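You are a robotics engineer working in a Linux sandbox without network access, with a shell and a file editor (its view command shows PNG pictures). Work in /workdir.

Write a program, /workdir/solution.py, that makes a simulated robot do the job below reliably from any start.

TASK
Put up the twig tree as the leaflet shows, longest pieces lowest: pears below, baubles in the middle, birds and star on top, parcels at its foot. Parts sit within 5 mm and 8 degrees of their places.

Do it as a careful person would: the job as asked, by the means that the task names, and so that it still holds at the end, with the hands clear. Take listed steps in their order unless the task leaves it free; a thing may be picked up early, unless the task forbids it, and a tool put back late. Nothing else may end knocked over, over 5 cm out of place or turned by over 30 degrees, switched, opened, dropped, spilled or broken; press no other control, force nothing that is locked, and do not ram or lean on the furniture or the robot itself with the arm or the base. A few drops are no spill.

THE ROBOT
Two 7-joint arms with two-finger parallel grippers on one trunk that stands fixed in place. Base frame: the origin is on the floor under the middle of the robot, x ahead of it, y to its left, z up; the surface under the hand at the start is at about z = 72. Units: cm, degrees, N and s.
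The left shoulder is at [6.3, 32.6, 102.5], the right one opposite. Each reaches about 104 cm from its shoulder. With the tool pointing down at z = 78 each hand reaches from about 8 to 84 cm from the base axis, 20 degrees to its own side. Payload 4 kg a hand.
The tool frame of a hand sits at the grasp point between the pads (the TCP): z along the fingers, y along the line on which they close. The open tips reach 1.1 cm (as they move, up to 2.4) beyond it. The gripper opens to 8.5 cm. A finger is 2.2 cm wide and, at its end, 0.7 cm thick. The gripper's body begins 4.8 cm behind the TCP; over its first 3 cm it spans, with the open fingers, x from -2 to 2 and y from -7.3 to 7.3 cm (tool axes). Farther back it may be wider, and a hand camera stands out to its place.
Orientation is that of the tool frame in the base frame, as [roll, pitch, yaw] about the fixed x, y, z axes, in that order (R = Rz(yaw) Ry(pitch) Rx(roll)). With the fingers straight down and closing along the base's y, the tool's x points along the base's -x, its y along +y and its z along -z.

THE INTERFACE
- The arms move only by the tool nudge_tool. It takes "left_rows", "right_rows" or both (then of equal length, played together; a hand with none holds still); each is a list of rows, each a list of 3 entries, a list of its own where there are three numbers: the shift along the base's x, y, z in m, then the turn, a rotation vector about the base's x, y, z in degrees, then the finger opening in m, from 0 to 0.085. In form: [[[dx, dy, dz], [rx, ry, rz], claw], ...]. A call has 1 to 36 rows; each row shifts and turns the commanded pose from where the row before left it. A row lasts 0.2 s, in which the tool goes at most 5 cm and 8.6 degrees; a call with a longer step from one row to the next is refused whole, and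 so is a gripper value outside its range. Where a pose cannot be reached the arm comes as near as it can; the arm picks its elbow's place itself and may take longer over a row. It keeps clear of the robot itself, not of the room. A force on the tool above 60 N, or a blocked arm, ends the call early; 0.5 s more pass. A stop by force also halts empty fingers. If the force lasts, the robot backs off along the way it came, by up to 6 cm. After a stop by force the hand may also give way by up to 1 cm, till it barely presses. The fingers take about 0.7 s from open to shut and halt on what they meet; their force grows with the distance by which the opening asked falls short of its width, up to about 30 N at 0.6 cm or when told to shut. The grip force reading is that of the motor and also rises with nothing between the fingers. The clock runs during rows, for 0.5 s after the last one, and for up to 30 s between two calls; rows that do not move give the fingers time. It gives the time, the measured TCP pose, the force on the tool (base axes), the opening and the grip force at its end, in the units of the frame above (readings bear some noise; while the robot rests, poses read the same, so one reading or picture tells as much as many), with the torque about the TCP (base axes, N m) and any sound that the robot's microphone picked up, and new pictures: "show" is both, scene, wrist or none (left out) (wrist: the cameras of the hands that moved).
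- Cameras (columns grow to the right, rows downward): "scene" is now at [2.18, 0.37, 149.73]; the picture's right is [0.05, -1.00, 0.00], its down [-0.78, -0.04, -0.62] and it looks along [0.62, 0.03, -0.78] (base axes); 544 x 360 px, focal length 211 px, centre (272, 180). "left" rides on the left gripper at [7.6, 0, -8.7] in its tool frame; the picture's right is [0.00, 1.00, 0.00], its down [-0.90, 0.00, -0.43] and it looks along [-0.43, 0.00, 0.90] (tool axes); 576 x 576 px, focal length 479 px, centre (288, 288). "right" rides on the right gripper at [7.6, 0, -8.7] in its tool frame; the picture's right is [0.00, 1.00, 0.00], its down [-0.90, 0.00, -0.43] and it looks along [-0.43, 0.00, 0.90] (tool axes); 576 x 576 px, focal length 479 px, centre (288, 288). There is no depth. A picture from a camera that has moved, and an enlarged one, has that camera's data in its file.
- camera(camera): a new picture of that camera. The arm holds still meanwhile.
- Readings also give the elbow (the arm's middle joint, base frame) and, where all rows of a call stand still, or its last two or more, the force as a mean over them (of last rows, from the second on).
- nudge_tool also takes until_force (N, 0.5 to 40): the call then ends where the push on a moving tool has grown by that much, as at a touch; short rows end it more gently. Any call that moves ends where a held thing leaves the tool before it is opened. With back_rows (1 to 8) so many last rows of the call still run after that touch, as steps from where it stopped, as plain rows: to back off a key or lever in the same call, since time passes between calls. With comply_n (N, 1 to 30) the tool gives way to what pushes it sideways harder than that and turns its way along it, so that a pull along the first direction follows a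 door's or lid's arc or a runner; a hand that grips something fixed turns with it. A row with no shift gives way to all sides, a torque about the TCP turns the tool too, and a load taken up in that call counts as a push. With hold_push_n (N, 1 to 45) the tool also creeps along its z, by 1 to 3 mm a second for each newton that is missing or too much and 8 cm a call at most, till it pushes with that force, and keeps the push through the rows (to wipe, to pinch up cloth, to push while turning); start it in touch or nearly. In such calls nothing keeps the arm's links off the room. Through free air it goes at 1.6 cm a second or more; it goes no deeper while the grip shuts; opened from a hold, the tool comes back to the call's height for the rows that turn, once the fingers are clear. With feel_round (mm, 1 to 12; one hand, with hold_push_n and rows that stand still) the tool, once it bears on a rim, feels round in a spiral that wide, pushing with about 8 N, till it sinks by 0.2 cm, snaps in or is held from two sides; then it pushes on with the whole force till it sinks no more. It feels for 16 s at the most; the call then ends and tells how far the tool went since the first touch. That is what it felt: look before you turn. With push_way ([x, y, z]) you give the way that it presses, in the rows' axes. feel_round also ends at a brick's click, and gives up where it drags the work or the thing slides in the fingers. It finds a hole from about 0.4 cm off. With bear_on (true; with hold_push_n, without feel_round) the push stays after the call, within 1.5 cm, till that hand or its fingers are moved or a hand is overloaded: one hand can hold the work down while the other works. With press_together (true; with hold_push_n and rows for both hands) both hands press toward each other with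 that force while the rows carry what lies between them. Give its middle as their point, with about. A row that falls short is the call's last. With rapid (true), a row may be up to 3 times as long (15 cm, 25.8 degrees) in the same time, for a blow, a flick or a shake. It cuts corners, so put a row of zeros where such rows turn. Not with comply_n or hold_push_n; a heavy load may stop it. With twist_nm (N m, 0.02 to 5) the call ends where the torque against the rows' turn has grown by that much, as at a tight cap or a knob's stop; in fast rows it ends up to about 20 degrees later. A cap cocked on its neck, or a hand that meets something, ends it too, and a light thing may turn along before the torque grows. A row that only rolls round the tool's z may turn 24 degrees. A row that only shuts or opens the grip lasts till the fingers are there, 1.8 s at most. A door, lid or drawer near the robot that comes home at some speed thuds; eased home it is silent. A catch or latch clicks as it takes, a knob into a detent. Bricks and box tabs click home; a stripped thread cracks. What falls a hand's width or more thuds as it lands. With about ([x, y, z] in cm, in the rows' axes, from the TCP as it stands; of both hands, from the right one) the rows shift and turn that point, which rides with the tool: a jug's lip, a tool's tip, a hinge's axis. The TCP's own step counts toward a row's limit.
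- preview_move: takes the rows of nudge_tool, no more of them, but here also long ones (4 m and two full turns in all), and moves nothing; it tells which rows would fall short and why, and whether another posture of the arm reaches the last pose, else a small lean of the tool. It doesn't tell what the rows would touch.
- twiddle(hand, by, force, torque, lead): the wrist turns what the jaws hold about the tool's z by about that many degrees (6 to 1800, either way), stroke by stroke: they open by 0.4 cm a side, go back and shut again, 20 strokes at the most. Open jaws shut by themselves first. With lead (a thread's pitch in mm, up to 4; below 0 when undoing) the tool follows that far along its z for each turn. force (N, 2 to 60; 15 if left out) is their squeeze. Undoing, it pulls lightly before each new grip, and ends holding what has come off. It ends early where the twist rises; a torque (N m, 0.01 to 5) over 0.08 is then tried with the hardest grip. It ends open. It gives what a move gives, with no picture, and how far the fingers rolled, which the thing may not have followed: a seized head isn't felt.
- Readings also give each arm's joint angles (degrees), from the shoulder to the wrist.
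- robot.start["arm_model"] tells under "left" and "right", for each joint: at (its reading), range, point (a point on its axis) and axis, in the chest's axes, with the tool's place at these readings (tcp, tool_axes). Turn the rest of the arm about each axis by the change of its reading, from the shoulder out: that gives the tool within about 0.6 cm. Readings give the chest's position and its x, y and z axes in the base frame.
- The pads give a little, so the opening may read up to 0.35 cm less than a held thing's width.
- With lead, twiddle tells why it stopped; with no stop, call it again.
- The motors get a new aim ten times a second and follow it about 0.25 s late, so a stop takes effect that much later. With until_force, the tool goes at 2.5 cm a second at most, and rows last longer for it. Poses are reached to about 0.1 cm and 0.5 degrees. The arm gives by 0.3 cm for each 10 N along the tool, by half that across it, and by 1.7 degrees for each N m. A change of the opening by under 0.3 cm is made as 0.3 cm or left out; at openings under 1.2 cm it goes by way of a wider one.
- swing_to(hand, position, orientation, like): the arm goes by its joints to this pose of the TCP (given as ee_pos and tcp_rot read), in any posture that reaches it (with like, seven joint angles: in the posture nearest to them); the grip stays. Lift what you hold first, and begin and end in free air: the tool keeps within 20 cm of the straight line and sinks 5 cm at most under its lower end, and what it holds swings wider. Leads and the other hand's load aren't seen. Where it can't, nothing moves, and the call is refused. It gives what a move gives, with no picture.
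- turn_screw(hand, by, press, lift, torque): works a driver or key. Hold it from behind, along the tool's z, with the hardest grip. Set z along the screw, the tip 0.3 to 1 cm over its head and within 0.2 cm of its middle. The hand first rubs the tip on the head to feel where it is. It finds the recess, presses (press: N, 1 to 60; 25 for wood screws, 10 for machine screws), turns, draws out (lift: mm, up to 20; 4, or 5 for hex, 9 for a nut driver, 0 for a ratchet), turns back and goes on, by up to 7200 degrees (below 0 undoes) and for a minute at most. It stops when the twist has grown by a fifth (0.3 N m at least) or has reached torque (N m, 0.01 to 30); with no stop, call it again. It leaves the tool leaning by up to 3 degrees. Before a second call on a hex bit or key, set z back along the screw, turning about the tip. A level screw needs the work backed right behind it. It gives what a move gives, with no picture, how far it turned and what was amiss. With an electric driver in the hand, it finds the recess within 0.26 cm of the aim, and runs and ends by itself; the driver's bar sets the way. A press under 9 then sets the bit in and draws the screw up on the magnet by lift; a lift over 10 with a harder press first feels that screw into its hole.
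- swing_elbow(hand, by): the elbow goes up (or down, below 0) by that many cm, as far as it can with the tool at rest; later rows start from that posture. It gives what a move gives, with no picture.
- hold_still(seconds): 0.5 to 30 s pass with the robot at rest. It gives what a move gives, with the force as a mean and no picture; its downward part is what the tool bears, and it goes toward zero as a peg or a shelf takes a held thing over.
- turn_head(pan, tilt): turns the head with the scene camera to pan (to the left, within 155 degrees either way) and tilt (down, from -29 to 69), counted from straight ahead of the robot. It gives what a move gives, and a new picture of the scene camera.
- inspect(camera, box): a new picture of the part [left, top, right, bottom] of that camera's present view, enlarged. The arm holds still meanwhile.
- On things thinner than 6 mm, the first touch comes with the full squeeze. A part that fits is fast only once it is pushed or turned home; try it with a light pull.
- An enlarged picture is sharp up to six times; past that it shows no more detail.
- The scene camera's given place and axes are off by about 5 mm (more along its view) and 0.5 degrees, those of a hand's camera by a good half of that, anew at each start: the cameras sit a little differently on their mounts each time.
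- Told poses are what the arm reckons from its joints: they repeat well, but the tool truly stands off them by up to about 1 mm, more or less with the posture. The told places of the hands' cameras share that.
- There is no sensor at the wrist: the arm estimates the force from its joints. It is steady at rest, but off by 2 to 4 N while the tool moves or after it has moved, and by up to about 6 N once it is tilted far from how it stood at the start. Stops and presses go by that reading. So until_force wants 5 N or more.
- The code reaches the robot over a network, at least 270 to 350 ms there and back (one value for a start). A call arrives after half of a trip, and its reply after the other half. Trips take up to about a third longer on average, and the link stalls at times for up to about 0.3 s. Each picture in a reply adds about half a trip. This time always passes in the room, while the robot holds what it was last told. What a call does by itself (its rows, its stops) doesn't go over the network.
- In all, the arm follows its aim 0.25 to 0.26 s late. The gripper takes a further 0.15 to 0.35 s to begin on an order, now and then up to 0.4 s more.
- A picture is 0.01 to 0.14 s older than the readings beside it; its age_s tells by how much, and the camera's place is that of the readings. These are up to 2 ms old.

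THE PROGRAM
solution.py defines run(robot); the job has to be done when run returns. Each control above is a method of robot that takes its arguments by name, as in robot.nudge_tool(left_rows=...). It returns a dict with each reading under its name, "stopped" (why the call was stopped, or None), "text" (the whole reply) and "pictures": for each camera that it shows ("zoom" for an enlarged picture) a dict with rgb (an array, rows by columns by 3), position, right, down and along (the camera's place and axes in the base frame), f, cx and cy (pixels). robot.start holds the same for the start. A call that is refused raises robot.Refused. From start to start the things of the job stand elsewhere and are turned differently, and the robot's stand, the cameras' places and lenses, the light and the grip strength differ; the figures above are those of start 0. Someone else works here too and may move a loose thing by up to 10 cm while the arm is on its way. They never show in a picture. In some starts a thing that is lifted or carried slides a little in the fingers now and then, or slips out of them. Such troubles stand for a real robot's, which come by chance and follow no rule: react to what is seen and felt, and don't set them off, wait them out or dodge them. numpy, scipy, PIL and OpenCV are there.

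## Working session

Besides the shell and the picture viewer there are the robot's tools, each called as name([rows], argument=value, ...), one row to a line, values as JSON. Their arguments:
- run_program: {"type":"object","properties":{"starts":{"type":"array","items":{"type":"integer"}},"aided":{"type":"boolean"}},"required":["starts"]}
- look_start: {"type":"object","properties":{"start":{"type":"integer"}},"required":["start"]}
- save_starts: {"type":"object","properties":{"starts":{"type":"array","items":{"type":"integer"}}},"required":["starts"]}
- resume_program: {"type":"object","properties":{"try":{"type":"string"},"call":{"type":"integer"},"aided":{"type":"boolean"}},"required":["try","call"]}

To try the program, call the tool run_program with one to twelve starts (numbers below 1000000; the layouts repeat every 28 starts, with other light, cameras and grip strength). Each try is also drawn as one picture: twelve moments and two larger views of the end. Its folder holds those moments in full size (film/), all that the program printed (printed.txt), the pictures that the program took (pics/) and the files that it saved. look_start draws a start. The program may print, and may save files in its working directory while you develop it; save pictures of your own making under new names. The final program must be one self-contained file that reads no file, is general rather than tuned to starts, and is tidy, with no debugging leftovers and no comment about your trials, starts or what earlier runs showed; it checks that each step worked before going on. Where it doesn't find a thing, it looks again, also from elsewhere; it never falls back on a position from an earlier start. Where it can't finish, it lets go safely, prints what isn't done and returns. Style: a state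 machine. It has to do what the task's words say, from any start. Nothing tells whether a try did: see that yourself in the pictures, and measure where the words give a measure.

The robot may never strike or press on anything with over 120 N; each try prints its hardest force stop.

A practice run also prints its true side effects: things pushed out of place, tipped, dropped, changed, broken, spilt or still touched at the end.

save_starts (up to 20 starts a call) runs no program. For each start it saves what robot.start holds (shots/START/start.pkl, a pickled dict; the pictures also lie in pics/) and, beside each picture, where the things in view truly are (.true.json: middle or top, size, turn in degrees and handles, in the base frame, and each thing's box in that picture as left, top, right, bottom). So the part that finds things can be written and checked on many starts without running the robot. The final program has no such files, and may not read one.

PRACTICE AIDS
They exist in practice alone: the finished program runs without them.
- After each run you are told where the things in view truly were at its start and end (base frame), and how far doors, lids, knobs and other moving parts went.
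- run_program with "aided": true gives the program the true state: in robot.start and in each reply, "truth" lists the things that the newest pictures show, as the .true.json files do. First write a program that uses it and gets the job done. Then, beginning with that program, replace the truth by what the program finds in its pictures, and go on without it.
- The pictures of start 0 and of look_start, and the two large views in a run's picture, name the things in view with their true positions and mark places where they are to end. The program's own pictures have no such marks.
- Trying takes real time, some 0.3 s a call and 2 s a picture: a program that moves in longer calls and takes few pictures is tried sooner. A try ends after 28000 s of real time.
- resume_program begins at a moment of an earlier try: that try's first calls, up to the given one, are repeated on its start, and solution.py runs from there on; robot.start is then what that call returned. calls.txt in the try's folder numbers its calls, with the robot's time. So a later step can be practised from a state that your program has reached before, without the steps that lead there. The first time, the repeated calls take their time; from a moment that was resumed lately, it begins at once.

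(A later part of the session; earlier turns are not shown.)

run_program(starts=[19,20,21,22,23,24,25,26,27], aided=true)

```text
start 19: the program ran to its end; ended at 119 s after 68 calls; force stops 0; side effects: none; picture: runs/012_start19/film.png
truly, at the start (base frame, cm): tree base middle [71.3, 2.9, 74.6], turned -93.0 degrees; tiny parcel middle [45.9, -24.8, 73.2], turned -53.0 degrees; tiny parcel middle [38.3, -35.3, 73.2], turned 126.0 degrees; tiny parcel middle [62.9, -27.3, 73.2], turned 96.0 degrees; long trunk piece middle [71.9, -15.5, 76.6], turned -90.0 degrees; long branch middle [67.2, 17.9, 75.7], turned -90.0 degrees; tree pear middle [69.3, -26.0, 73.9], turned -75.0 degrees; long branch middle [71.5, 37.4, 73.1], turned 84.0 degrees; tree pear middle [72.7, -30.8, 73.9], turned -82.0 degrees; medium trunk piece middle [43.5, -5.5, 75.3], turned 73.0 degrees; medium branch middle [77.3, 29.0, 73.1], turned -169.0 degrees; tree bauble middle [82.3, -28.0, 73.2], turned -63.0 degrees; medium branch middle [55.2, 9.8, 72.9], turned -98.0 degrees; tree bauble middle [66.6, -39.1, 73.2], turned 167.0 degrees; short trunk piece middle [62.6, -11.0, 74.6], turned -48.0 degrees; short branch middle [46.4, 20.7, 73.1], turned 144.0 degrees
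truly, at the end (base frame, cm): tree base middle [71.4, 2.7, 74.6], turned -93.0 degrees; tiny parcel middle [45.9, -24.8, 73.2], turned -53.0 degrees; tiny parcel middle [38.3, -35.3, 73.2], turned 126.0 degrees; tiny parcel middle [62.9, -27.3, 73.2], turned 96.0 degrees; long trunk piece middle [71.9, -15.5, 76.6], turned -90.0 degrees; long branch middle [67.2, 17.9, 75.7], turned -90.0 degrees; tree pear middle [69.3, -26.0, 73.9], turned -75.0 degrees; long branch middle [71.5, 37.4, 73.1], turned 84.0 degrees; tree pear middle [72.7, -30.8, 73.9], turned -82.0 degrees; medium trunk piece middle [43.5, -5.5, 75.3], turned 73.0 degrees; medium branch middle [77.3, 29.0, 73.1], turned -169.0 degrees; tree bauble middle [82.3, -28.0, 73.2], turned -63.0 degrees; medium branch middle [55.2, 9.8, 72.9], turned -98.0 degrees; tree bauble middle [66.6, -39.1, 73.2], turned 167.0 degrees; short trunk piece middle [62.6, -11.0, 74.6], turned -48.0 degrees; short branch middle [46.4, 20.7, 73.1], turned 144.0 degrees

start 20: the program ran to its end; ended at 116 s after 68 calls; force stops 1, the hardest at 60 N; side effects: none; picture: runs/012_start20/film.png
truly, at the start (base frame, cm): tree base middle [67.2, -5.0, 74.6], turned -90.0 degrees; tiny parcel middle [50.2, -34.7, 73.2], turned 145.0 degrees; tiny parcel middle [67.0, -34.4, 73.2], turned 76.0 degrees; tiny parcel middle [46.8, -19.4, 73.2], turned 74.0 degrees; long trunk piece middle [71.9, -20.5, 76.6], turned -90.0 degrees; long branch middle [66.8, 11.7, 73.4], turned 117.0 degrees; tree pear middle [72.6, -29.9, 73.9], turned -84.0 degrees; long branch middle [80.2, 27.1, 73.1], turned 2.0 degrees; tree pear middle [73.7, -36.4, 73.9], turned -107.0 degrees; medium trunk piece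 middle [42.0, -12.1, 75.3], turned -91.0 degrees; medium branch middle [79.4, 7.7, 72.9], turned 70.0 degrees; tree bauble middle [80.3, -30.6, 73.2], turned -72.0 degrees; medium branch middle [54.4, -1.8, 73.3], turned -138.0 degrees; tree bauble middle [64.0, -46.2, 73.2], turned -54.0 degrees; short trunk piece middle [64.5, -20.5, 75.2], turned -90.0 degrees; short branch middle [54.1, 18.0, 74.0], turned -17.0 degrees
truly, at the end (base frame, cm): tree base middle [66.8, -4.8, 74.6], turned -93.0 degrees; tiny parcel middle [50.2, -34.7, 73.2], turned 145.0 degrees; tiny parcel middle [67.0, -34.4, 73.2], turned 76.0 degrees; tiny parcel middle [46.8, -19.4, 73.2], turned 74.0 degrees; long trunk piece middle [71.9, -20.5, 76.6], turned -90.0 degrees; long branch middle [66.8, 11.7, 73.4], turned 117.0 degrees; tree pear middle [72.6, -29.9, 73.9], turned -84.0 degrees; long branch middle [80.2, 27.1, 73.1], turned 2.0 degrees; tree pear middle [73.7, -36.4, 73.9], turned -107.0 degrees; medium trunk piece middle [42.0, -12.1, 75.3], turned -91.0 degrees; medium branch middle [79.4, 7.7, 72.9], turned 70.0 degrees; medium branch middle [54.4, -1.8, 73.3], turned -138.0 degrees; tree bauble middle [64.0, -46.2, 73.2], turned -54.0 degrees; short trunk piece middle [64.5, -20.5, 75.2], turned -90.0 degrees; short branch middle [54.1, 18.0, 74.0], turned -17.0 degrees; tree bird middle [57.2, -29.3, 73.4], turned -90.0 degrees

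start 21: the program ran to its end; ended at 103 s after 68 calls; force stops 0; side effects: none; picture: runs/012_start21/film.png
truly, at the start (base frame, cm): tree base middle [60.1, -7.1, 74.6], turned -90.0 degrees; tiny parcel middle [38.6, -25.0, 73.2], turned -104.0 degrees; tiny parcel middle [46.2, -40.5, 73.2], turned -79.0 degrees; tiny parcel middle [53.9, -28.8, 73.2], turned 36.0 degrees; long trunk piece middle [64.4, -21.9, 76.6], turned -89.0 degrees; long branch middle [56.9, 7.5, 73.1], turned 5.0 degrees; tree pear middle [68.1, -29.5, 73.9], turned 148.0 degrees; long branch middle [41.9, 19.7, 73.1], turned 105.0 degrees; tree pear middle [62.1, -42.9, 73.9], turned -71.0 degrees; medium trunk piece middle [49.7, -22.1, 75.9], turned -89.0 degrees; medium branch middle [71.2, 3.1, 73.3], turned -162.0 degrees; tree bauble middle [74.4, -28.7, 73.2], turned -73.0 degrees; medium branch middle [55.4, 33.0, 72.9], turned 125.0 degrees; tree bauble middle [76.8, -35.6, 73.2], turned -103.0 degrees; short trunk piece middle [57.0, -22.0, 75.2], turned -89.0 degrees; short branch middle [48.2, -0.5, 73.1], turned -12.0 degrees
truly, at the end (base frame, cm): tree base middle [60.2, -7.1, 74.6], turned -90.0 degrees; tiny parcel middle [38.6, -25.0, 73.2], turned -104.0 degrees; tiny parcel middle [46.2, -40.5, 73.2], turned -79.0 degrees; tiny parcel middle [53.9, -28.8, 73.2], turned 36.0 degrees; long trunk piece middle [64.4, -21.9, 76.6], turned -89.0 degrees; long branch middle [56.9, 7.5, 73.1], turned 5.0 degrees; tree pear middle [68.1, -29.5, 73.9], turned 148.0 degrees; long branch middle [41.9, 19.7, 73.1], turned 105.0 degrees; tree pear middle [62.1, -42.9, 73.9], turned -71.0 degrees; medium trunk piece middle [49.7, -22.1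, 75.9], turned -89.0 degrees; tree bauble middle [74.4, -28.7, 73.2], turned -73.0 degrees; medium branch middle [55.4, 33.0, 72.9], turned 125.0 degrees; tree bauble middle [76.8, -35.6, 73.2], turned -103.0 degrees; short trunk piece middle [57.0, -22.0, 75.2], turned -89.0 degrees; short branch middle [48.2, -0.5, 73.1], turned -12.0 degrees; tree bird middle [63.0, -32.8, 73.4], turned 110.0 degrees

start 22: the program ran to its end; ended at 106 s after 68 calls; force stops 0; side effects: none; picture: runs/012_start22/film.png
truly, at the start (base frame, cm): tree base middle [61.1, 15.0, 74.6], turned 0.0 degrees; tiny parcel middle [40.9, -10.6, 73.2], turned -168.0 degrees; tiny parcel middle [45.3, -18.2, 73.2], turned 156.0 degrees; tiny parcel middle [64.4, -17.8, 73.2], turned -175.0 degrees; long trunk piece middle [65.7, -2.0, 76.6], turned -91.0 degrees; long branch middle [55.8, 47.0, 73.1], turned 145.0 degrees; tree pear middle [53.0, -9.1, 73.9], turned 19.0 degrees; long branch middle [43.2, 19.5, 73.1], turned -114.0 degrees; tree pear middle [66.8, -28.1, 73.9], turned -39.0 degrees; medium trunk piece middle [39.2, -2.1, 75.3], turned -81.0 degrees; tree bauble middle [68.5, -13.1, 73.2], turned -60.0 degrees; medium branch middle [70.2, 32.1, 74.9], turned 114.0 degrees; tree bauble middle [81.6, -15.2, 73.2], turned -110.0 degrees; short trunk piece middle [58.3, -1.9, 75.2], turned -91.0 degrees; short branch middle [44.1, 7.5, 73.1], turned -97.0 degrees; tree bird middle [62.5, -9.9, 73.4], turned -81.0 degrees
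truly, at the end (base frame, cm): tree base middle [61.1, 15.2, 74.6], turned 1.0 degrees; tiny parcel middle [40.9, -10.6, 73.2], turned -168.0 degrees; tiny parcel middle [45.3, -18.2, 73.2], turned 156.0 degrees; tiny parcel middle [64.4, -17.8, 73.2], turned -175.0 degrees; long trunk piece middle [65.7, -2.0, 76.6], turned -91.0 degrees; long branch middle [55.8, 47.0, 73.1], turned 145.0 degrees; tree pear middle [53.0, -9.1, 73.9], turned 19.0 degrees; long branch middle [43.2, 19.5, 73.1], turned -114.0 degrees; tree pear middle [66.8, -28.1, 73.9], turned -39.0 degrees; medium trunk piece middle [39.2, -2.1, 75.3], turned -81.0 degrees; medium branch middle [76.1, 47.4, 72.9], turned 3.0 degrees; medium branch middle [70.2, 32.1, 74.9], turned 114.0 degrees; short trunk piece middle [58.3, -1.9, 75.2], turned -91.0 degrees; short branch middle [44.1, 7.5, 73.1], turned -97.0 degrees; short branch middle [35.4, 34.6, 73.1], turned 162.0 degrees; tree star middle [73.0, -2.1, 77.1], turned -91.0 degrees

start 23: the program ran to its end; ended at 103 s after 68 calls; force stops 0; side effects: none; picture: runs/012_start23/film.png
truly, at the start (base frame, cm): tree base middle [63.0, 1.9, 74.6], turned -89.0 degrees; tiny parcel middle [40.1, -23.4, 73.2], turned 66.0 degrees; tiny parcel middle [45.3, -29.0, 73.2], turned -143.0 degrees; tiny parcel middle [38.0, -17.6, 73.2], turned -76.0 degrees; long trunk piece middle [64.8, -23.4, 73.0], turned 9.0 degrees; long branch middle [85.7, 31.9, 73.1], turned 55.0 degrees; tree pear middle [72.4, -30.6, 73.0], turned -3.0 degrees; long branch middle [44.7, 29.9, 73.1], turned 135.0 degrees; tree pear middle [64.5, -40.2, 73.9], turned -77.0 degrees; medium trunk piece middle [39.7, -7.1, 75.3],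 turned -18.0 degrees; medium branch middle [76.7, 21.1, 73.1], turned 118.0 degrees; tree bauble middle [78.5, -27.2, 73.2], turned -69.0 degrees; medium branch middle [57.4, 43.1, 72.9], turned 42.0 degrees; tree bauble middle [56.4, -27.5, 73.2], turned 32.0 degrees; short trunk piece middle [59.6, -12.7, 75.2], turned -98.0 degrees; short branch middle [39.7, 8.7, 73.1], turned 33.0 degrees
truly, at the end (base frame, cm): tree base middle [63.1, 1.8, 74.6], turned -89.0 degrees; tiny parcel middle [40.1, -23.4, 73.2], turned 66.0 degrees; tiny parcel middle [45.3, -29.0, 73.2], turned -143.0 degrees; tiny parcel middle [38.0, -17.6, 73.2], turned -76.0 degrees; long trunk piece middle [64.8, -23.4, 73.0], turned 9.0 degrees; long branch middle [85.7, 31.9, 73.1], turned 55.0 degrees; tree pear middle [72.4, -30.6, 73.0], turned -3.0 degrees; long branch middle [44.7, 29.9, 73.1], turned 135.0 degrees; tree pear middle [64.5, -40.2, 73.9], turned -77.0 degrees; medium trunk piece middle [39.7, -7.1, 75.3], turned -18.0 degrees; medium branch middle [76.7, 21.1, 73.1], turned 118.0 degrees; tree bauble middle [78.5, -27.2, 73.2], turned -69.0 degrees; medium branch middle [57.4, 43.1, 72.9], turned 42.0 degrees; tree bauble middle [56.4, -27.5, 73.2], turned 32.0 degrees; short trunk piece middle [59.6, -12.7, 75.2], turned -98.0 degrees; short branch middle [39.7, 8.7, 73.1], turned 33.0 degrees

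start 24: the program ran to its end; ended at 106 s after 68 calls; force stops 0; side effects: none; picture: runs/012_start24/film.png
truly, at the start (base frame, cm): tree base middle [51.8, -0.2, 74.6], turned 175.0 degrees; tiny parcel middle [48.4, -38.2, 73.2], turned 38.0 degrees; tiny parcel middle [37.5, -29.0, 73.2], turned -115.0 degrees; tiny parcel middle [43.3, -24.4, 73.2], turned 118.0 degrees; long trunk piece middle [66.9, -15.5, 76.6], turned -90.0 degrees; long branch middle [67.9, 1.3, 73.1], turned 153.0 degrees; tree pear middle [67.3, -22.9, 73.9], turned -47.0 degrees; long branch middle [33.5, 11.8, 73.1], turned -25.0 degrees; tree pear middle [65.0, -42.5, 73.9], turned 83.0 degrees; medium trunk piece middle [52.2, -15.5, 75.9], turned -90.0 degrees; medium branch middle [44.4, 23.3, 73.3], turned 40.0 degrees; tree bauble middle [63.3, -30.3, 73.2], turned -72.0 degrees; medium branch middle [76.5, 30.6, 72.9], turned 129.0 degrees; tree bauble middle [75.2, -39.2, 73.2], turned 23.0 degrees; short trunk piece middle [72.9, -7.7, 74.6], turned 143.0 degrees; short branch middle [53.2, 34.5, 73.1], turned -103.0 degrees
truly, at the end (base frame, cm): tree base middle [51.9, -0.2, 74.6], turned 174.0 degrees; tiny parcel middle [48.4, -38.2, 73.2], turned 38.0 degrees; tiny parcel middle [37.5, -29.0, 73.2], turned -115.0 degrees; tiny parcel middle [43.3, -24.4, 73.2], turned 118.0 degrees; long trunk piece middle [66.9, -15.5, 76.6], turned -90.0 degrees; tree pear middle [67.3, -22.9, 73.9], turned -47.0 degrees; long branch middle [33.5, 11.8, 73.1], turned -25.0 degrees; tree pear middle [65.0, -42.5, 73.9], turned 83.0 degrees; medium trunk piece middle [52.2, -15.5, 75.9], turned -90.0 degrees; medium branch middle [44.4, 23.3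, 73.3], turned 40.0 degrees; tree bauble middle [63.3, -30.3, 73.2], turned -72.0 degrees; medium branch middle [76.5, 30.6, 72.9], turned 129.0 degrees; tree bauble middle [75.2, -39.2, 73.2], turned 23.0 degrees; short trunk piece middle [72.9, -7.7, 74.6], turned 143.0 degrees; short branch middle [53.2, 34.5, 73.1], turned -103.0 degrees; tree bird middle [62.2, -25.2, 73.4], turned -92.0 degrees

start 25: the program ran to its end; ended at 108 s after 68 calls; force stops 0; side effects: none; picture: runs/012_start25/film.png
truly, at the start (base frame, cm): tree base middle [65.2, 7.0, 74.6], turned 26.0 degrees; tiny parcel middle [46.6, -25.0, 73.2], turned -127.0 degrees; tiny parcel middle [57.7, -33.6, 73.2], turned -107.0 degrees; tiny parcel middle [33.7, -3.9, 73.2], turned 113.0 degrees; long trunk piece middle [66.1, -11.9, 76.6], turned -94.0 degrees; long branch middle [43.8, 12.8, 73.1], turned 59.0 degrees; tree pear middle [68.6, -22.2, 73.9], turned -160.0 degrees; long branch middle [61.4, 35.1, 75.7], turned 91.0 degrees; tree pear middle [74.0, -34.6, 73.9], turned -114.0 degrees; medium trunk piece middle [46.9, -10.6, 75.3], turned 1.0 degrees; medium branch middle [61.9, 45.6, 73.3], turned 129.0 degrees; tree bauble middle [74.8, -20.6, 73.2], turned -83.0 degrees; medium branch middle [74.4, 33.5, 72.9], turned 139.0 degrees; tree bauble middle [80.1, -22.9, 73.2], turned -128.0 degrees; short trunk piece middle [58.7, -11.4, 75.2], turned -94.0 degrees; short branch middle [43.8, 39.1, 73.1], turned 133.0 degrees
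truly, at the end (base frame, cm): tree base middle [65.2, 7.0, 74.6], turned 26.0 degrees; tiny parcel middle [46.6, -25.0, 73.2], turned -127.0 degrees; tiny parcel middle [57.7, -33.6, 73.2], turned -107.0 degrees; tiny parcel middle [33.7, -3.9, 73.2], turned 113.0 degrees; long trunk piece middle [66.1, -11.9, 76.6], turned -94.0 degrees; long branch middle [43.8, 12.8, 73.1], turned 59.0 degrees; tree pear middle [68.6, -22.2, 73.9], turned -160.0 degrees; long branch middle [61.4, 35.1, 75.7], turned 91.0 degrees; tree pear middle [74.0, -34.6, 73.9], turned -114.0 degrees; medium trunk piece middle [46.9, -10.6, 75.3], turned 1.0 degrees; medium branch middle [61.9, 45.6, 73.3], turned 129.0 degrees; tree bauble middle [74.8, -20.6, 73.2], turned -83.0 degrees; medium branch middle [74.4, 33.5, 72.9], turned 139.0 degrees; short trunk piece middle [58.7, -11.4, 75.2], turned -94.0 degrees; short branch middle [43.8, 39.1, 73.1], turned 133.0 degrees; tree bird middle [52.7, -21.6, 73.4], turned 46.0 degrees

start 26: the program ran to its end; ended at 110 s after 68 calls; force stops 0; side effects: none; picture: runs/012_start26/film.png
truly, at the start (base frame, cm): tree base middle [59.2, -0.8, 74.6], turned 54.0 degrees; tiny parcel middle [52.0, -31.6, 73.2], turned -133.0 degrees; tiny parcel middle [58.8, -33.8, 73.2], turned 108.0 degrees; tiny parcel middle [46.8, -23.9, 73.2], turned 8.0 degrees; long trunk piece middle [68.5, -15.6, 76.0], turned 14.0 degrees; long branch middle [60.5, 12.7, 72.9], turned 165.0 degrees; tree pear middle [64.8, -30.1, 73.9], turned 175.0 degrees; long branch middle [40.3, 25.7, 73.1], turned 157.0 degrees; tree pear middle [69.5, -41.8, 73.9], turned 130.0 degrees; medium trunk piece middle [42.6, -12.6,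 75.3], turned 57.0 degrees; medium branch middle [42.1, 1.5, 72.9], turned -138.0 degrees; tree bauble middle [78.7, -29.5, 73.2], turned -64.0 degrees; medium branch middle [79.9, 28.8, 73.3], turned -135.0 degrees; tree bauble middle [83.3, -37.3, 73.2], turned -85.0 degrees; short trunk piece middle [59.5, -20.5, 75.2], turned -90.0 degrees; short branch middle [63.9, 25.0, 73.1], turned 27.0 degrees
truly, at the end (base frame, cm): tree base middle [59.3, -0.7, 74.6], turned 53.0 degrees; tiny parcel middle [52.0, -31.6, 73.2], turned -133.0 degrees; tiny parcel middle [58.8, -33.8, 73.2], turned 108.0 degrees; tiny parcel middle [46.8, -23.9, 73.2], turned 8.0 degrees; long trunk piece middle [68.5, -15.6, 76.0], turned 14.0 degrees; long branch middle [60.5, 12.7, 72.9], turned 165.0 degrees; tree pear middle [64.8, -30.1, 73.9], turned 175.0 degrees; long branch middle [40.3, 25.7, 73.1], turned 157.0 degrees; tree pear middle [69.5, -41.8, 73.9], turned 130.0 degrees; medium trunk piece middle [42.6, -12.6, 75.3], turned 57.0 degrees; medium branch middle [42.1, 1.5, 72.9], turned -138.0 degrees; tree bauble middle [78.7, -29.5, 73.2], turned -64.0 degrees; medium branch middle [79.9, 28.8, 73.3], turned -135.0 degrees; tree bauble middle [83.3, -37.3, 73.2], turned -85.0 degrees; short trunk piece middle [59.5, -20.5, 75.2], turned -90.0 degrees; short branch middle [63.9, 25.0, 73.1], turned 27.0 degrees

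start 27: the program ran to its end; ended at 124 s after 68 calls; force stops 0; side effects: none; picture: runs/012_start27/film.png
truly, at the start (base frame, cm): tree base middle [63.5, -6.8, 74.6], turned -177.0 degrees; tiny parcel middle [48.0, -27.2, 73.2], turned 112.0 degrees; tiny parcel middle [47.8, -36.5, 73.2], turned -14.0 degrees; tiny parcel middle [33.6, -18.6, 73.2], turned -47.0 degrees; long trunk piece middle [66.9, -20.5, 76.6], turned -90.0 degrees; long branch middle [51.8, 33.0, 73.1], turned 146.0 degrees; tree pear middle [63.9, -29.9, 73.9], turned -38.0 degrees; long branch middle [74.8, 32.4, 73.1], turned -108.0 degrees; tree pear middle [54.8, -35.1, 73.9], turned -147.0 degrees; medium trunk piece middle [41.4, -17.5, 75.3], turned -164.0 degrees; medium branch middle [67.8, 10.8, 72.9], turned 12.0 degrees; tree bauble middle [75.3, -29.0, 73.2], turned 166.0 degrees; medium branch middle [50.8, 11.6, 73.3], turned -10.0 degrees; tree bauble middle [73.9, -39.5, 73.2], turned 119.0 degrees; short trunk piece middle [59.5, -20.5, 75.2], turned -90.0 degrees; short branch middle [50.6, -12.3, 73.1], turned -3.0 degrees
truly, at the end (base frame, cm): tree base middle [63.6, -6.9, 74.6], turned -176.0 degrees; tiny parcel middle [48.0, -27.2, 73.2], turned 112.0 degrees; tiny parcel middle [47.8, -36.5, 73.2], turned -14.0 degrees; tiny parcel middle [33.6, -18.6, 73.2], turned -47.0 degrees; long trunk piece middle [66.9, -20.5, 76.6], turned -90.0 degrees; long branch middle [51.8, 33.0, 73.1], turned 146.0 degrees; tree pear middle [63.9, -29.9, 73.9], turned -38.0 degrees; long branch middle [74.8, 32.4, 73.1], turned -108.0 degrees; tree pear middle [54.8, -35.1, 73.9], turned -147.0 degrees; medium trunk piece middle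 [41.4, -17.5, 75.3], turned -164.0 degrees; medium branch middle [67.8, 10.8, 72.9], turned 12.0 degrees; tree bauble middle [75.3, -29.0, 73.2], turned 166.0 degrees; medium branch middle [50.8, 11.6, 73.3], turned -10.0 degrees; tree bauble middle [73.9, -39.5, 73.2], turned 119.0 degrees; short trunk piece middle [59.5, -20.5, 75.2], turned -90.0 degrees; short branch middle [50.6, -12.3, 73.1], turned -3.0 degrees
```

```bash
cd /workdir; for s in 19 20 21 22 23 24 25 26 27; do grep -h -A12 "base" runs/012_start$s/out.txt | grep -v "down\|stopped" | cut -d']' -f2- | cut -c1-120; done
```

```text
 base [71.3  2.9 74.6] 72.0 46 50 5.2 [ 0.8  1.9 -0.2]
 lift 3 [-0.08 -0.18  3.  ] [-0.04  0.68 -0.37] [ -0.4   0.4 -18.4] 5.2
 lift 5 [-0.03 -0.05  7.94] [-0.12  0.05 -0.14] [ -0.2  -0.4 -18.3] 5.2
 base [67.2 -5.  74.6] 67.0 37 35 5.21 [ 3.5 -0.4  3.3]
 lift 3 [-0.01  0.18  3.  ] [ 0.29 -0.42 -0.08] [ 1.1 -0.1  3.6] 0.0
 lift 5 [-0.04 -0.07  8.03] [-0.12  0.06  0.  ] [2.5 0.7 2.7] 0.0
 base [60.1 -7.1 74.6] 67.0 46 50 5.21 [ 2.5 -0.3 -1.2]
 lift 3 [ 0.   -0.03  3.03] [0.32 0.64 0.05] [  1.2  -2.3 -21. ] 5.14
 lift 5 [ 0.01 -0.04  7.97] [-0.27  0.07  0.09] [  0.9  -1.7 -22.1] 5.14
 base [61.1 15.  74.6] 73.0 39 35 5.21 [ 0.7 -0.1 -0.1]
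 lift 3 [-0.66 -0.27  0.14] [-0.82  1.94  0.32] [  1.1   1.1 -17.8] 5.15
 lift 5 [-1.2  -0.22  0.16] [-1.74  3.53  0.02] [  2.3   4.  -11. ] 5.21
 base [63.   1.9 74.6] 65.0 49 50 5.16 [-1.4  6.9 -0.7]
 lift 3 [-0.03 -0.09  2.97] [ 0.12  0.62 -0.08] [  0.5   5.8 -19. ] 5.16
 lift 5 [-0.01  0.01  8.02] [-0.37 -0.14  0.04] [  0.8   3.5 -20. ] 5.16
 base [51.8 -0.2 74.6] 57.0 38 35 5.21 [0.3 3.2 2.6]
 lift 3 [-0.16 -0.18  2.85] [ 0.24  0.19 -0.2 ] [ -1.3   0.7 -20.7] 5.21
 lift 5 [-0.04  0.1   7.76] [-0.13 -0.03 -0.01] [ -0.1   0.6 -20.3] 5.21
 base [65.2  7.  74.6] 72.0 44 50 5.15 [-1.2 -1.8  0.2]
 lift 3 [0.02 0.08 2.95] [-0.23  0.57  0.08] [ -1.6   0.  -19.3] 5.15
 lift 5 [-0.02 -0.08  7.99] [0.16 0.23 0.14] [ -1.6   0.3 -19.7] 5.15
 base [59.2 -0.8 74.6] 63.0 38 35 5.19 [-0.4  0.3  0.1]
 lift 3 [0.   0.06 2.96] [0.13 0.51 0.06] [  0.3   1.  -21.6] 5.17
 lift 5 [-0.04 -0.03  7.93] [ 0.21 -0.13  0.05] [  1.6   1.9 -19.3] 5.17
 base [63.5 -6.8 74.6] 70.0 47 50 5.17 [0.6 5.  1.2]
 lift 3 [-0.01 -0.05  3.13] [-0.15  0.47  0.06] [ -0.9   1.8 -20.2] 5.17
 lift 5 [ 0.01 -0.1   7.98] [ 0.07  0.32 -0.04] [ -1.3   2.3 -22. ] 5.17
```

```bash
cd /workdir && ls -la . src tools exp && cat src/a_geom.py
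```

```text
.:
total 84
drwxr-xr-x 10 agent agent  4096 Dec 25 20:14 .
drwxr-xr-x 22 root  root   4096 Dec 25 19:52 ..
drwxr-xr-x  2 agent agent  4096 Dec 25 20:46 exp
drwxr-xr-x  2 agent agent  4096 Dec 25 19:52 pics
drwxr-xr-x 41 agent agent  4096 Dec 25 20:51 runs
drwxr-xr-x 30 agent agent  4096 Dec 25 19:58 shots
-rw-r--r--  1 agent agent 44345 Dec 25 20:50 solution.py
drwxr-xr-x  2 agent agent  4096 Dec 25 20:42 src
drwxr-xr-x  3 agent agent  4096 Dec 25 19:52 start0
drwxr-xr-x  2 agent agent  4096 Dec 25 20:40 tools
drwxr-xr-x  2 agent agent  4096 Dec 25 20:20 view

exp:
total 40
drwxr-xr-x  2 agent agent 4096 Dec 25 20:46 .
drwxr-xr-x 10 agent agent 4096 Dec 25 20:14 ..
-rw-r--r--  1 agent agent 1102 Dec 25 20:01 e1.py
-rw-r--r--  1 agent agent 1193 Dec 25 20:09 e2.py
-rw-r--r--  1 agent agent 2405 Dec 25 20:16 e3.py
-rw-r--r--  1 agent agent 2865 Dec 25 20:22 e4.py
-rw-r--r--  1 agent agent  878 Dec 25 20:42 e5.py
-rw-r--r--  1 agent agent 2424 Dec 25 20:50 e6.py
-rw-r--r--  1 agent agent 4470 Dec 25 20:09 lib0.py

src:
total 56
drwxr-xr-x  2 agent agent  4096 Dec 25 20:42 .
drwxr-xr-x 10 agent agent  4096 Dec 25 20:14 ..
-rw-r--r--  1 agent agent  7210 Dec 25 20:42 a_geom.py
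-rw-r--r--  1 agent agent  6309 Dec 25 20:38 b_kit.py
-rw-r--r--  1 agent agent 11807 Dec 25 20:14 c_fit.py
-rw-r--r--  1 agent agent  9906 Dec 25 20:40 e_arm.py
-rw-r--r--  1 agent agent  5395 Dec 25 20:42 f_route.py

tools:
total 84
drwxr-xr-x  2 agent agent 4096 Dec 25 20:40 .
drwxr-xr-x 10 agent agent 4096 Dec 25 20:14 ..
-rw-r--r--  1 agent agent  607 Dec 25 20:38 build.py
-rw-r--r--  1 agent agent 1636 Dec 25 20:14 common.py
-rw-r--r--  1 agent agent 1293 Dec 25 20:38 dev.py
-rw-r--r--  1 agent agent 1101 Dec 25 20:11 dls.py
-rw-r--r--  1 agent agent  903 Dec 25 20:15 fitbase.py
-rw-r--r--  1 agent agent  996 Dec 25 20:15 fitbase2.py
-rw-r--r--  1 agent agent 1956 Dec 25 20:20 fitbr.py
-rw-r--r--  1 agent agent 2236 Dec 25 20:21 fitbr2.py
-rw-r--r--  1 agent agent 1889 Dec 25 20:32 fitfing.py
-rw-r--r--  1 agent agent 4366 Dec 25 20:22 fitrest.py
-rw-r--r--  1 agent agent 2165 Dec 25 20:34 fitstar.py
-rw-r--r--  1 agent agent  921 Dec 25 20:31 gripgrid.py
-rw-r--r--  1 agent agent 1037 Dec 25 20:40 load.py
-rw-r--r--  1 agent agent  518 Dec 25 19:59 mont.py
-rw-r--r--  1 agent agent 3671 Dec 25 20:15 shapefit.py
-rw-r--r--  1 agent agent  632 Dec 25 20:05 showlog.py
-rw-r--r--  1 agent agent  888 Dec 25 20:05 stats.py
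-rw-r--r--  1 agent agent 1477 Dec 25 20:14 tri1.py
import enum
import functools
import itertools

import cv2
import numpy as np
from scipy.spatial import ConvexHull
from scipy.spatial.distance import cdist
from scipy.spatial.transform import Rotation

cv2.setNumThreads(1)

# ---------------------------------------------------------------------------
# Geometry. Lengths are in cm, angles in degrees; a pose is a 4 x 4 matrix.
# ---------------------------------------------------------------------------

EX, EY, EZ = np.eye(3)


def unit(v):
    v = np.asarray(v, float)
    return v / np.maximum(np.linalg.norm(v, axis=-1, keepdims=True), 1e-12)


def turn(rotvec):
    """Rotation matrix of a rotation vector in degrees."""
    return cv2.Rodrigues(np.radians(np.asarray(rotvec, float)))[0]


def turn_vector(rot):
    return Rotation.from_matrix(rot).as_rotvec(degrees=True)


def angle(a, b):
    """Angle between two directions."""
    return float(np.degrees(np.arccos(np.clip(unit(a) @ unit(b), -1, 1))))


def pose(at=(0, 0, 0), rot=None):
    t = np.eye(4)
    t[:3, 3] = at
    if rot is not None:
        t[:3, :3] = rot
    return t


def yawed(yaw, at=(0, 0, 0)):
    return pose(at, turn(EZ * yaw))


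def inv(t):
    return pose(-t[:3, :3].T @ t[:3, 3], t[:3, :3].T)


def apply(t, points):
    return np.asarray(points, float) @ t[:3, :3].T + t[:3, 3]


def shifted(t, by):
    return pose(t[:3, 3] + by, t[:3, :3])


def frame(z, y):
    """Rotation with this z axis and a y axis as near to y as can be."""
    z = unit(z)
    x = unit(np.cross(y, z))
    return np.column_stack([x, np.cross(z, x), z])


def gap(a, b):
    """Distance and angle between two poses."""
    cos = (np.trace(a[:3, :3].T @ b[:3, :3]) - 1) / 2
    return float(np.linalg.norm(a[:3, 3] - b[:3, 3])), float(np.degrees(np.arccos(np.clip(cos, -1, 1))))


def yaw_of(t):
    return float(np.degrees(np.arctan2(t[1, 0], t[0, 0])))


def wrap(degrees):
    return (degrees + 180.0) % 360.0 - 180.0


def bearing(azimuth, elevation=0.0):
    a, e = np.radians([azimuth, elevation])
    return np.array([np.cos(a) * np.cos(e), np.sin(a) * np.cos(e), np.sin(e)])


def directions(count):
    """Unit vectors spread evenly over the sphere."""
    k = np.arange(count) + 0.5
    z = 1 - 2 * k / count
    a = k * np.pi * (3 - np.sqrt(5))
    return np.column_stack([np.sqrt(1 - z * z) * np.cos(a), np.sqrt(1 - z * z) * np.sin(a), z])


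def ring(radius, z, count=24, x=0.0):
    a = np.arange(count) * 2 * np.pi / count
    return np.column_stack([x + radius * np.cos(a), radius * np.sin(a), np.full(count, z)])


def square(half, z, x=0.0, y=0.0):
    return np.array([[x - half, y - half, z], [x + half, y - half, z],
                     [x + half, y + half, z], [x - half, y + half, z]])


def box(low, high, rounding=0.0):
    low, high = np.add(low, rounding), np.subtract(high, rounding)
    corners = np.array(list(itertools.product(*zip(low, high))))
    if not rounding:
        return corners
    signs = np.array(list(itertools.product((-1, 1), repeat=3)))
    octant = unit([p for p in itertools.product((0, 1), repeat=3) if any(p)])
    return (corners[:, None] + rounding * signs[:, None] * octant).reshape(-1, 3)


def ball(centre, radius, count=80):
    return np.add(centre, radius * directions(count))


def rod(a, b, radius_a, radius_b, count=12):
    rot = frame(np.subtract(b, a), (0.0, 1.0, 0.001))
    return np.vstack([a + ring(radius_a, 0, count) @ rot.T, b + ring(radius_b, 0, count) @ rot.T])


def lathe(profile, count=24, x=0.0):
    """Points of a body turned about z from (radius, z) pairs."""
    return np.vstack([ring(r, z, count, x) for r, z in profile])


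def rim(loop, normal=EZ):
    """The sides of a closed loop, as marks on a face with this normal."""
    return [(a, b, normal) for a, b in zip(loop, np.roll(loop, -1, axis=0))]


class Shape:
    """A rigid thing: convex solids, each (points, paint), and marks, each (end, end, face normal).

    The `blind` solids cover what is behind them but show no edges; the `frail` ones give way to a touch.
    """

    def __init__(self, solids, marks=(), blind=(), frail=()):
        self.solids = [np.asarray(points, float) for points, _ in solids]
        self.paints = np.array([paint for _, paint in solids])
        self.marks = np.array(marks, float).reshape(-1, 3, 3)
        self.blind = set(blind)
        self.firm = [k for k in range(len(solids)) if k not in frail]
        self.points = np.vstack(self.solids)
        self.firm_points = np.vstack([self.solids[k] for k in self.firm])
        self.centre = (self.points.min(0) + self.points.max(0)) / 2
        self.half = np.ptp(self.points, axis=0) / 2
        self.radius = np.linalg.norm(self.points - self.centre, axis=1).max()
        planes = [self._planes(points) for points in self.solids]
        self.first_plane = np.cumsum([0] + [len(p) for p in planes])[:-1]
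        self.planes = np.vstack(planes).astype(np.float32)
        self._skins = {}

    @staticmethod
    def _planes(points):
        planes = np.unique(ConvexHull(points).equations.round(3), axis=0)
        if len(planes) > 48:
            normals = np.vstack([directions(42), np.eye(3), -np.eye(3)])
            planes = np.column_stack([normals, -(points @ normals.T).max(0)])
        return planes

    def heights(self, points):
        """How far each point lies outside the firm solids, at least (below 0: inside)."""
        over = self.planes[:, :3] @ np.asarray(points, np.float32).T + self.planes[:, 3:]
        ends = np.r_[self.first_plane, len(over)]
        return np.min([over[ends[k]:ends[k + 1]].max(0) for k in self.firm], axis=0)

    def crossings(self, eye, points):
        """Where the sight lines (0 at the eye, 1 at the points) enter each solid; inf where they miss it."""
        height = self.planes[:, :3] @ eye.astype(np.float32) + self.planes[:, 3]
        rate = (points - eye).astype(np.float32) @ self.planes[:, :3].T
        rate[np.abs(rate) < 1e-9] = 1e-9
        t = -height / rate
        enter = np.maximum.reduceat(np.where(rate < 0, t, np.float32(0)), self.first_plane, axis=1)
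        leave = np.minimum.reduceat(np.where(rate > 0, t, np.float32(1e9)), self.first_plane, axis=1)
        return np.where(enter < leave, enter, np.inf)

    def skin(self, spacing):
        """Points spread over the outer surface, about this far apart."""
        if spacing not in self._skins:
            cloud = []
            for points in (self.solids[k] for k in self.firm):
                for a, b, c in points[ConvexHull(points).simplices]:
                    sides = np.linalg.norm([b - c, c - a, a - b], axis=1)
                    a, b, c = np.array([a, b, c])[np.argsort(sides)]
                    along = np.linspace(0, 1, int(sides.max() / spacing * 2) + 2)[:, None, None]
                    across = np.linspace(0, 1, int(sides.min() / spacing * 2) + 2)[None, :, None]
                    cloud.append((a + along * (b - a + across * (c - b))).reshape(-1, 3))
            cloud = np.vstack(cloud)
            cloud = cloud[np.unique(np.floor(cloud / spacing).astype(int), axis=0, return_index=True)[1]]
            self._skins[spacing] = cloud[self.heights(cloud) > -0.05]
        return self._skins[spacing]
```

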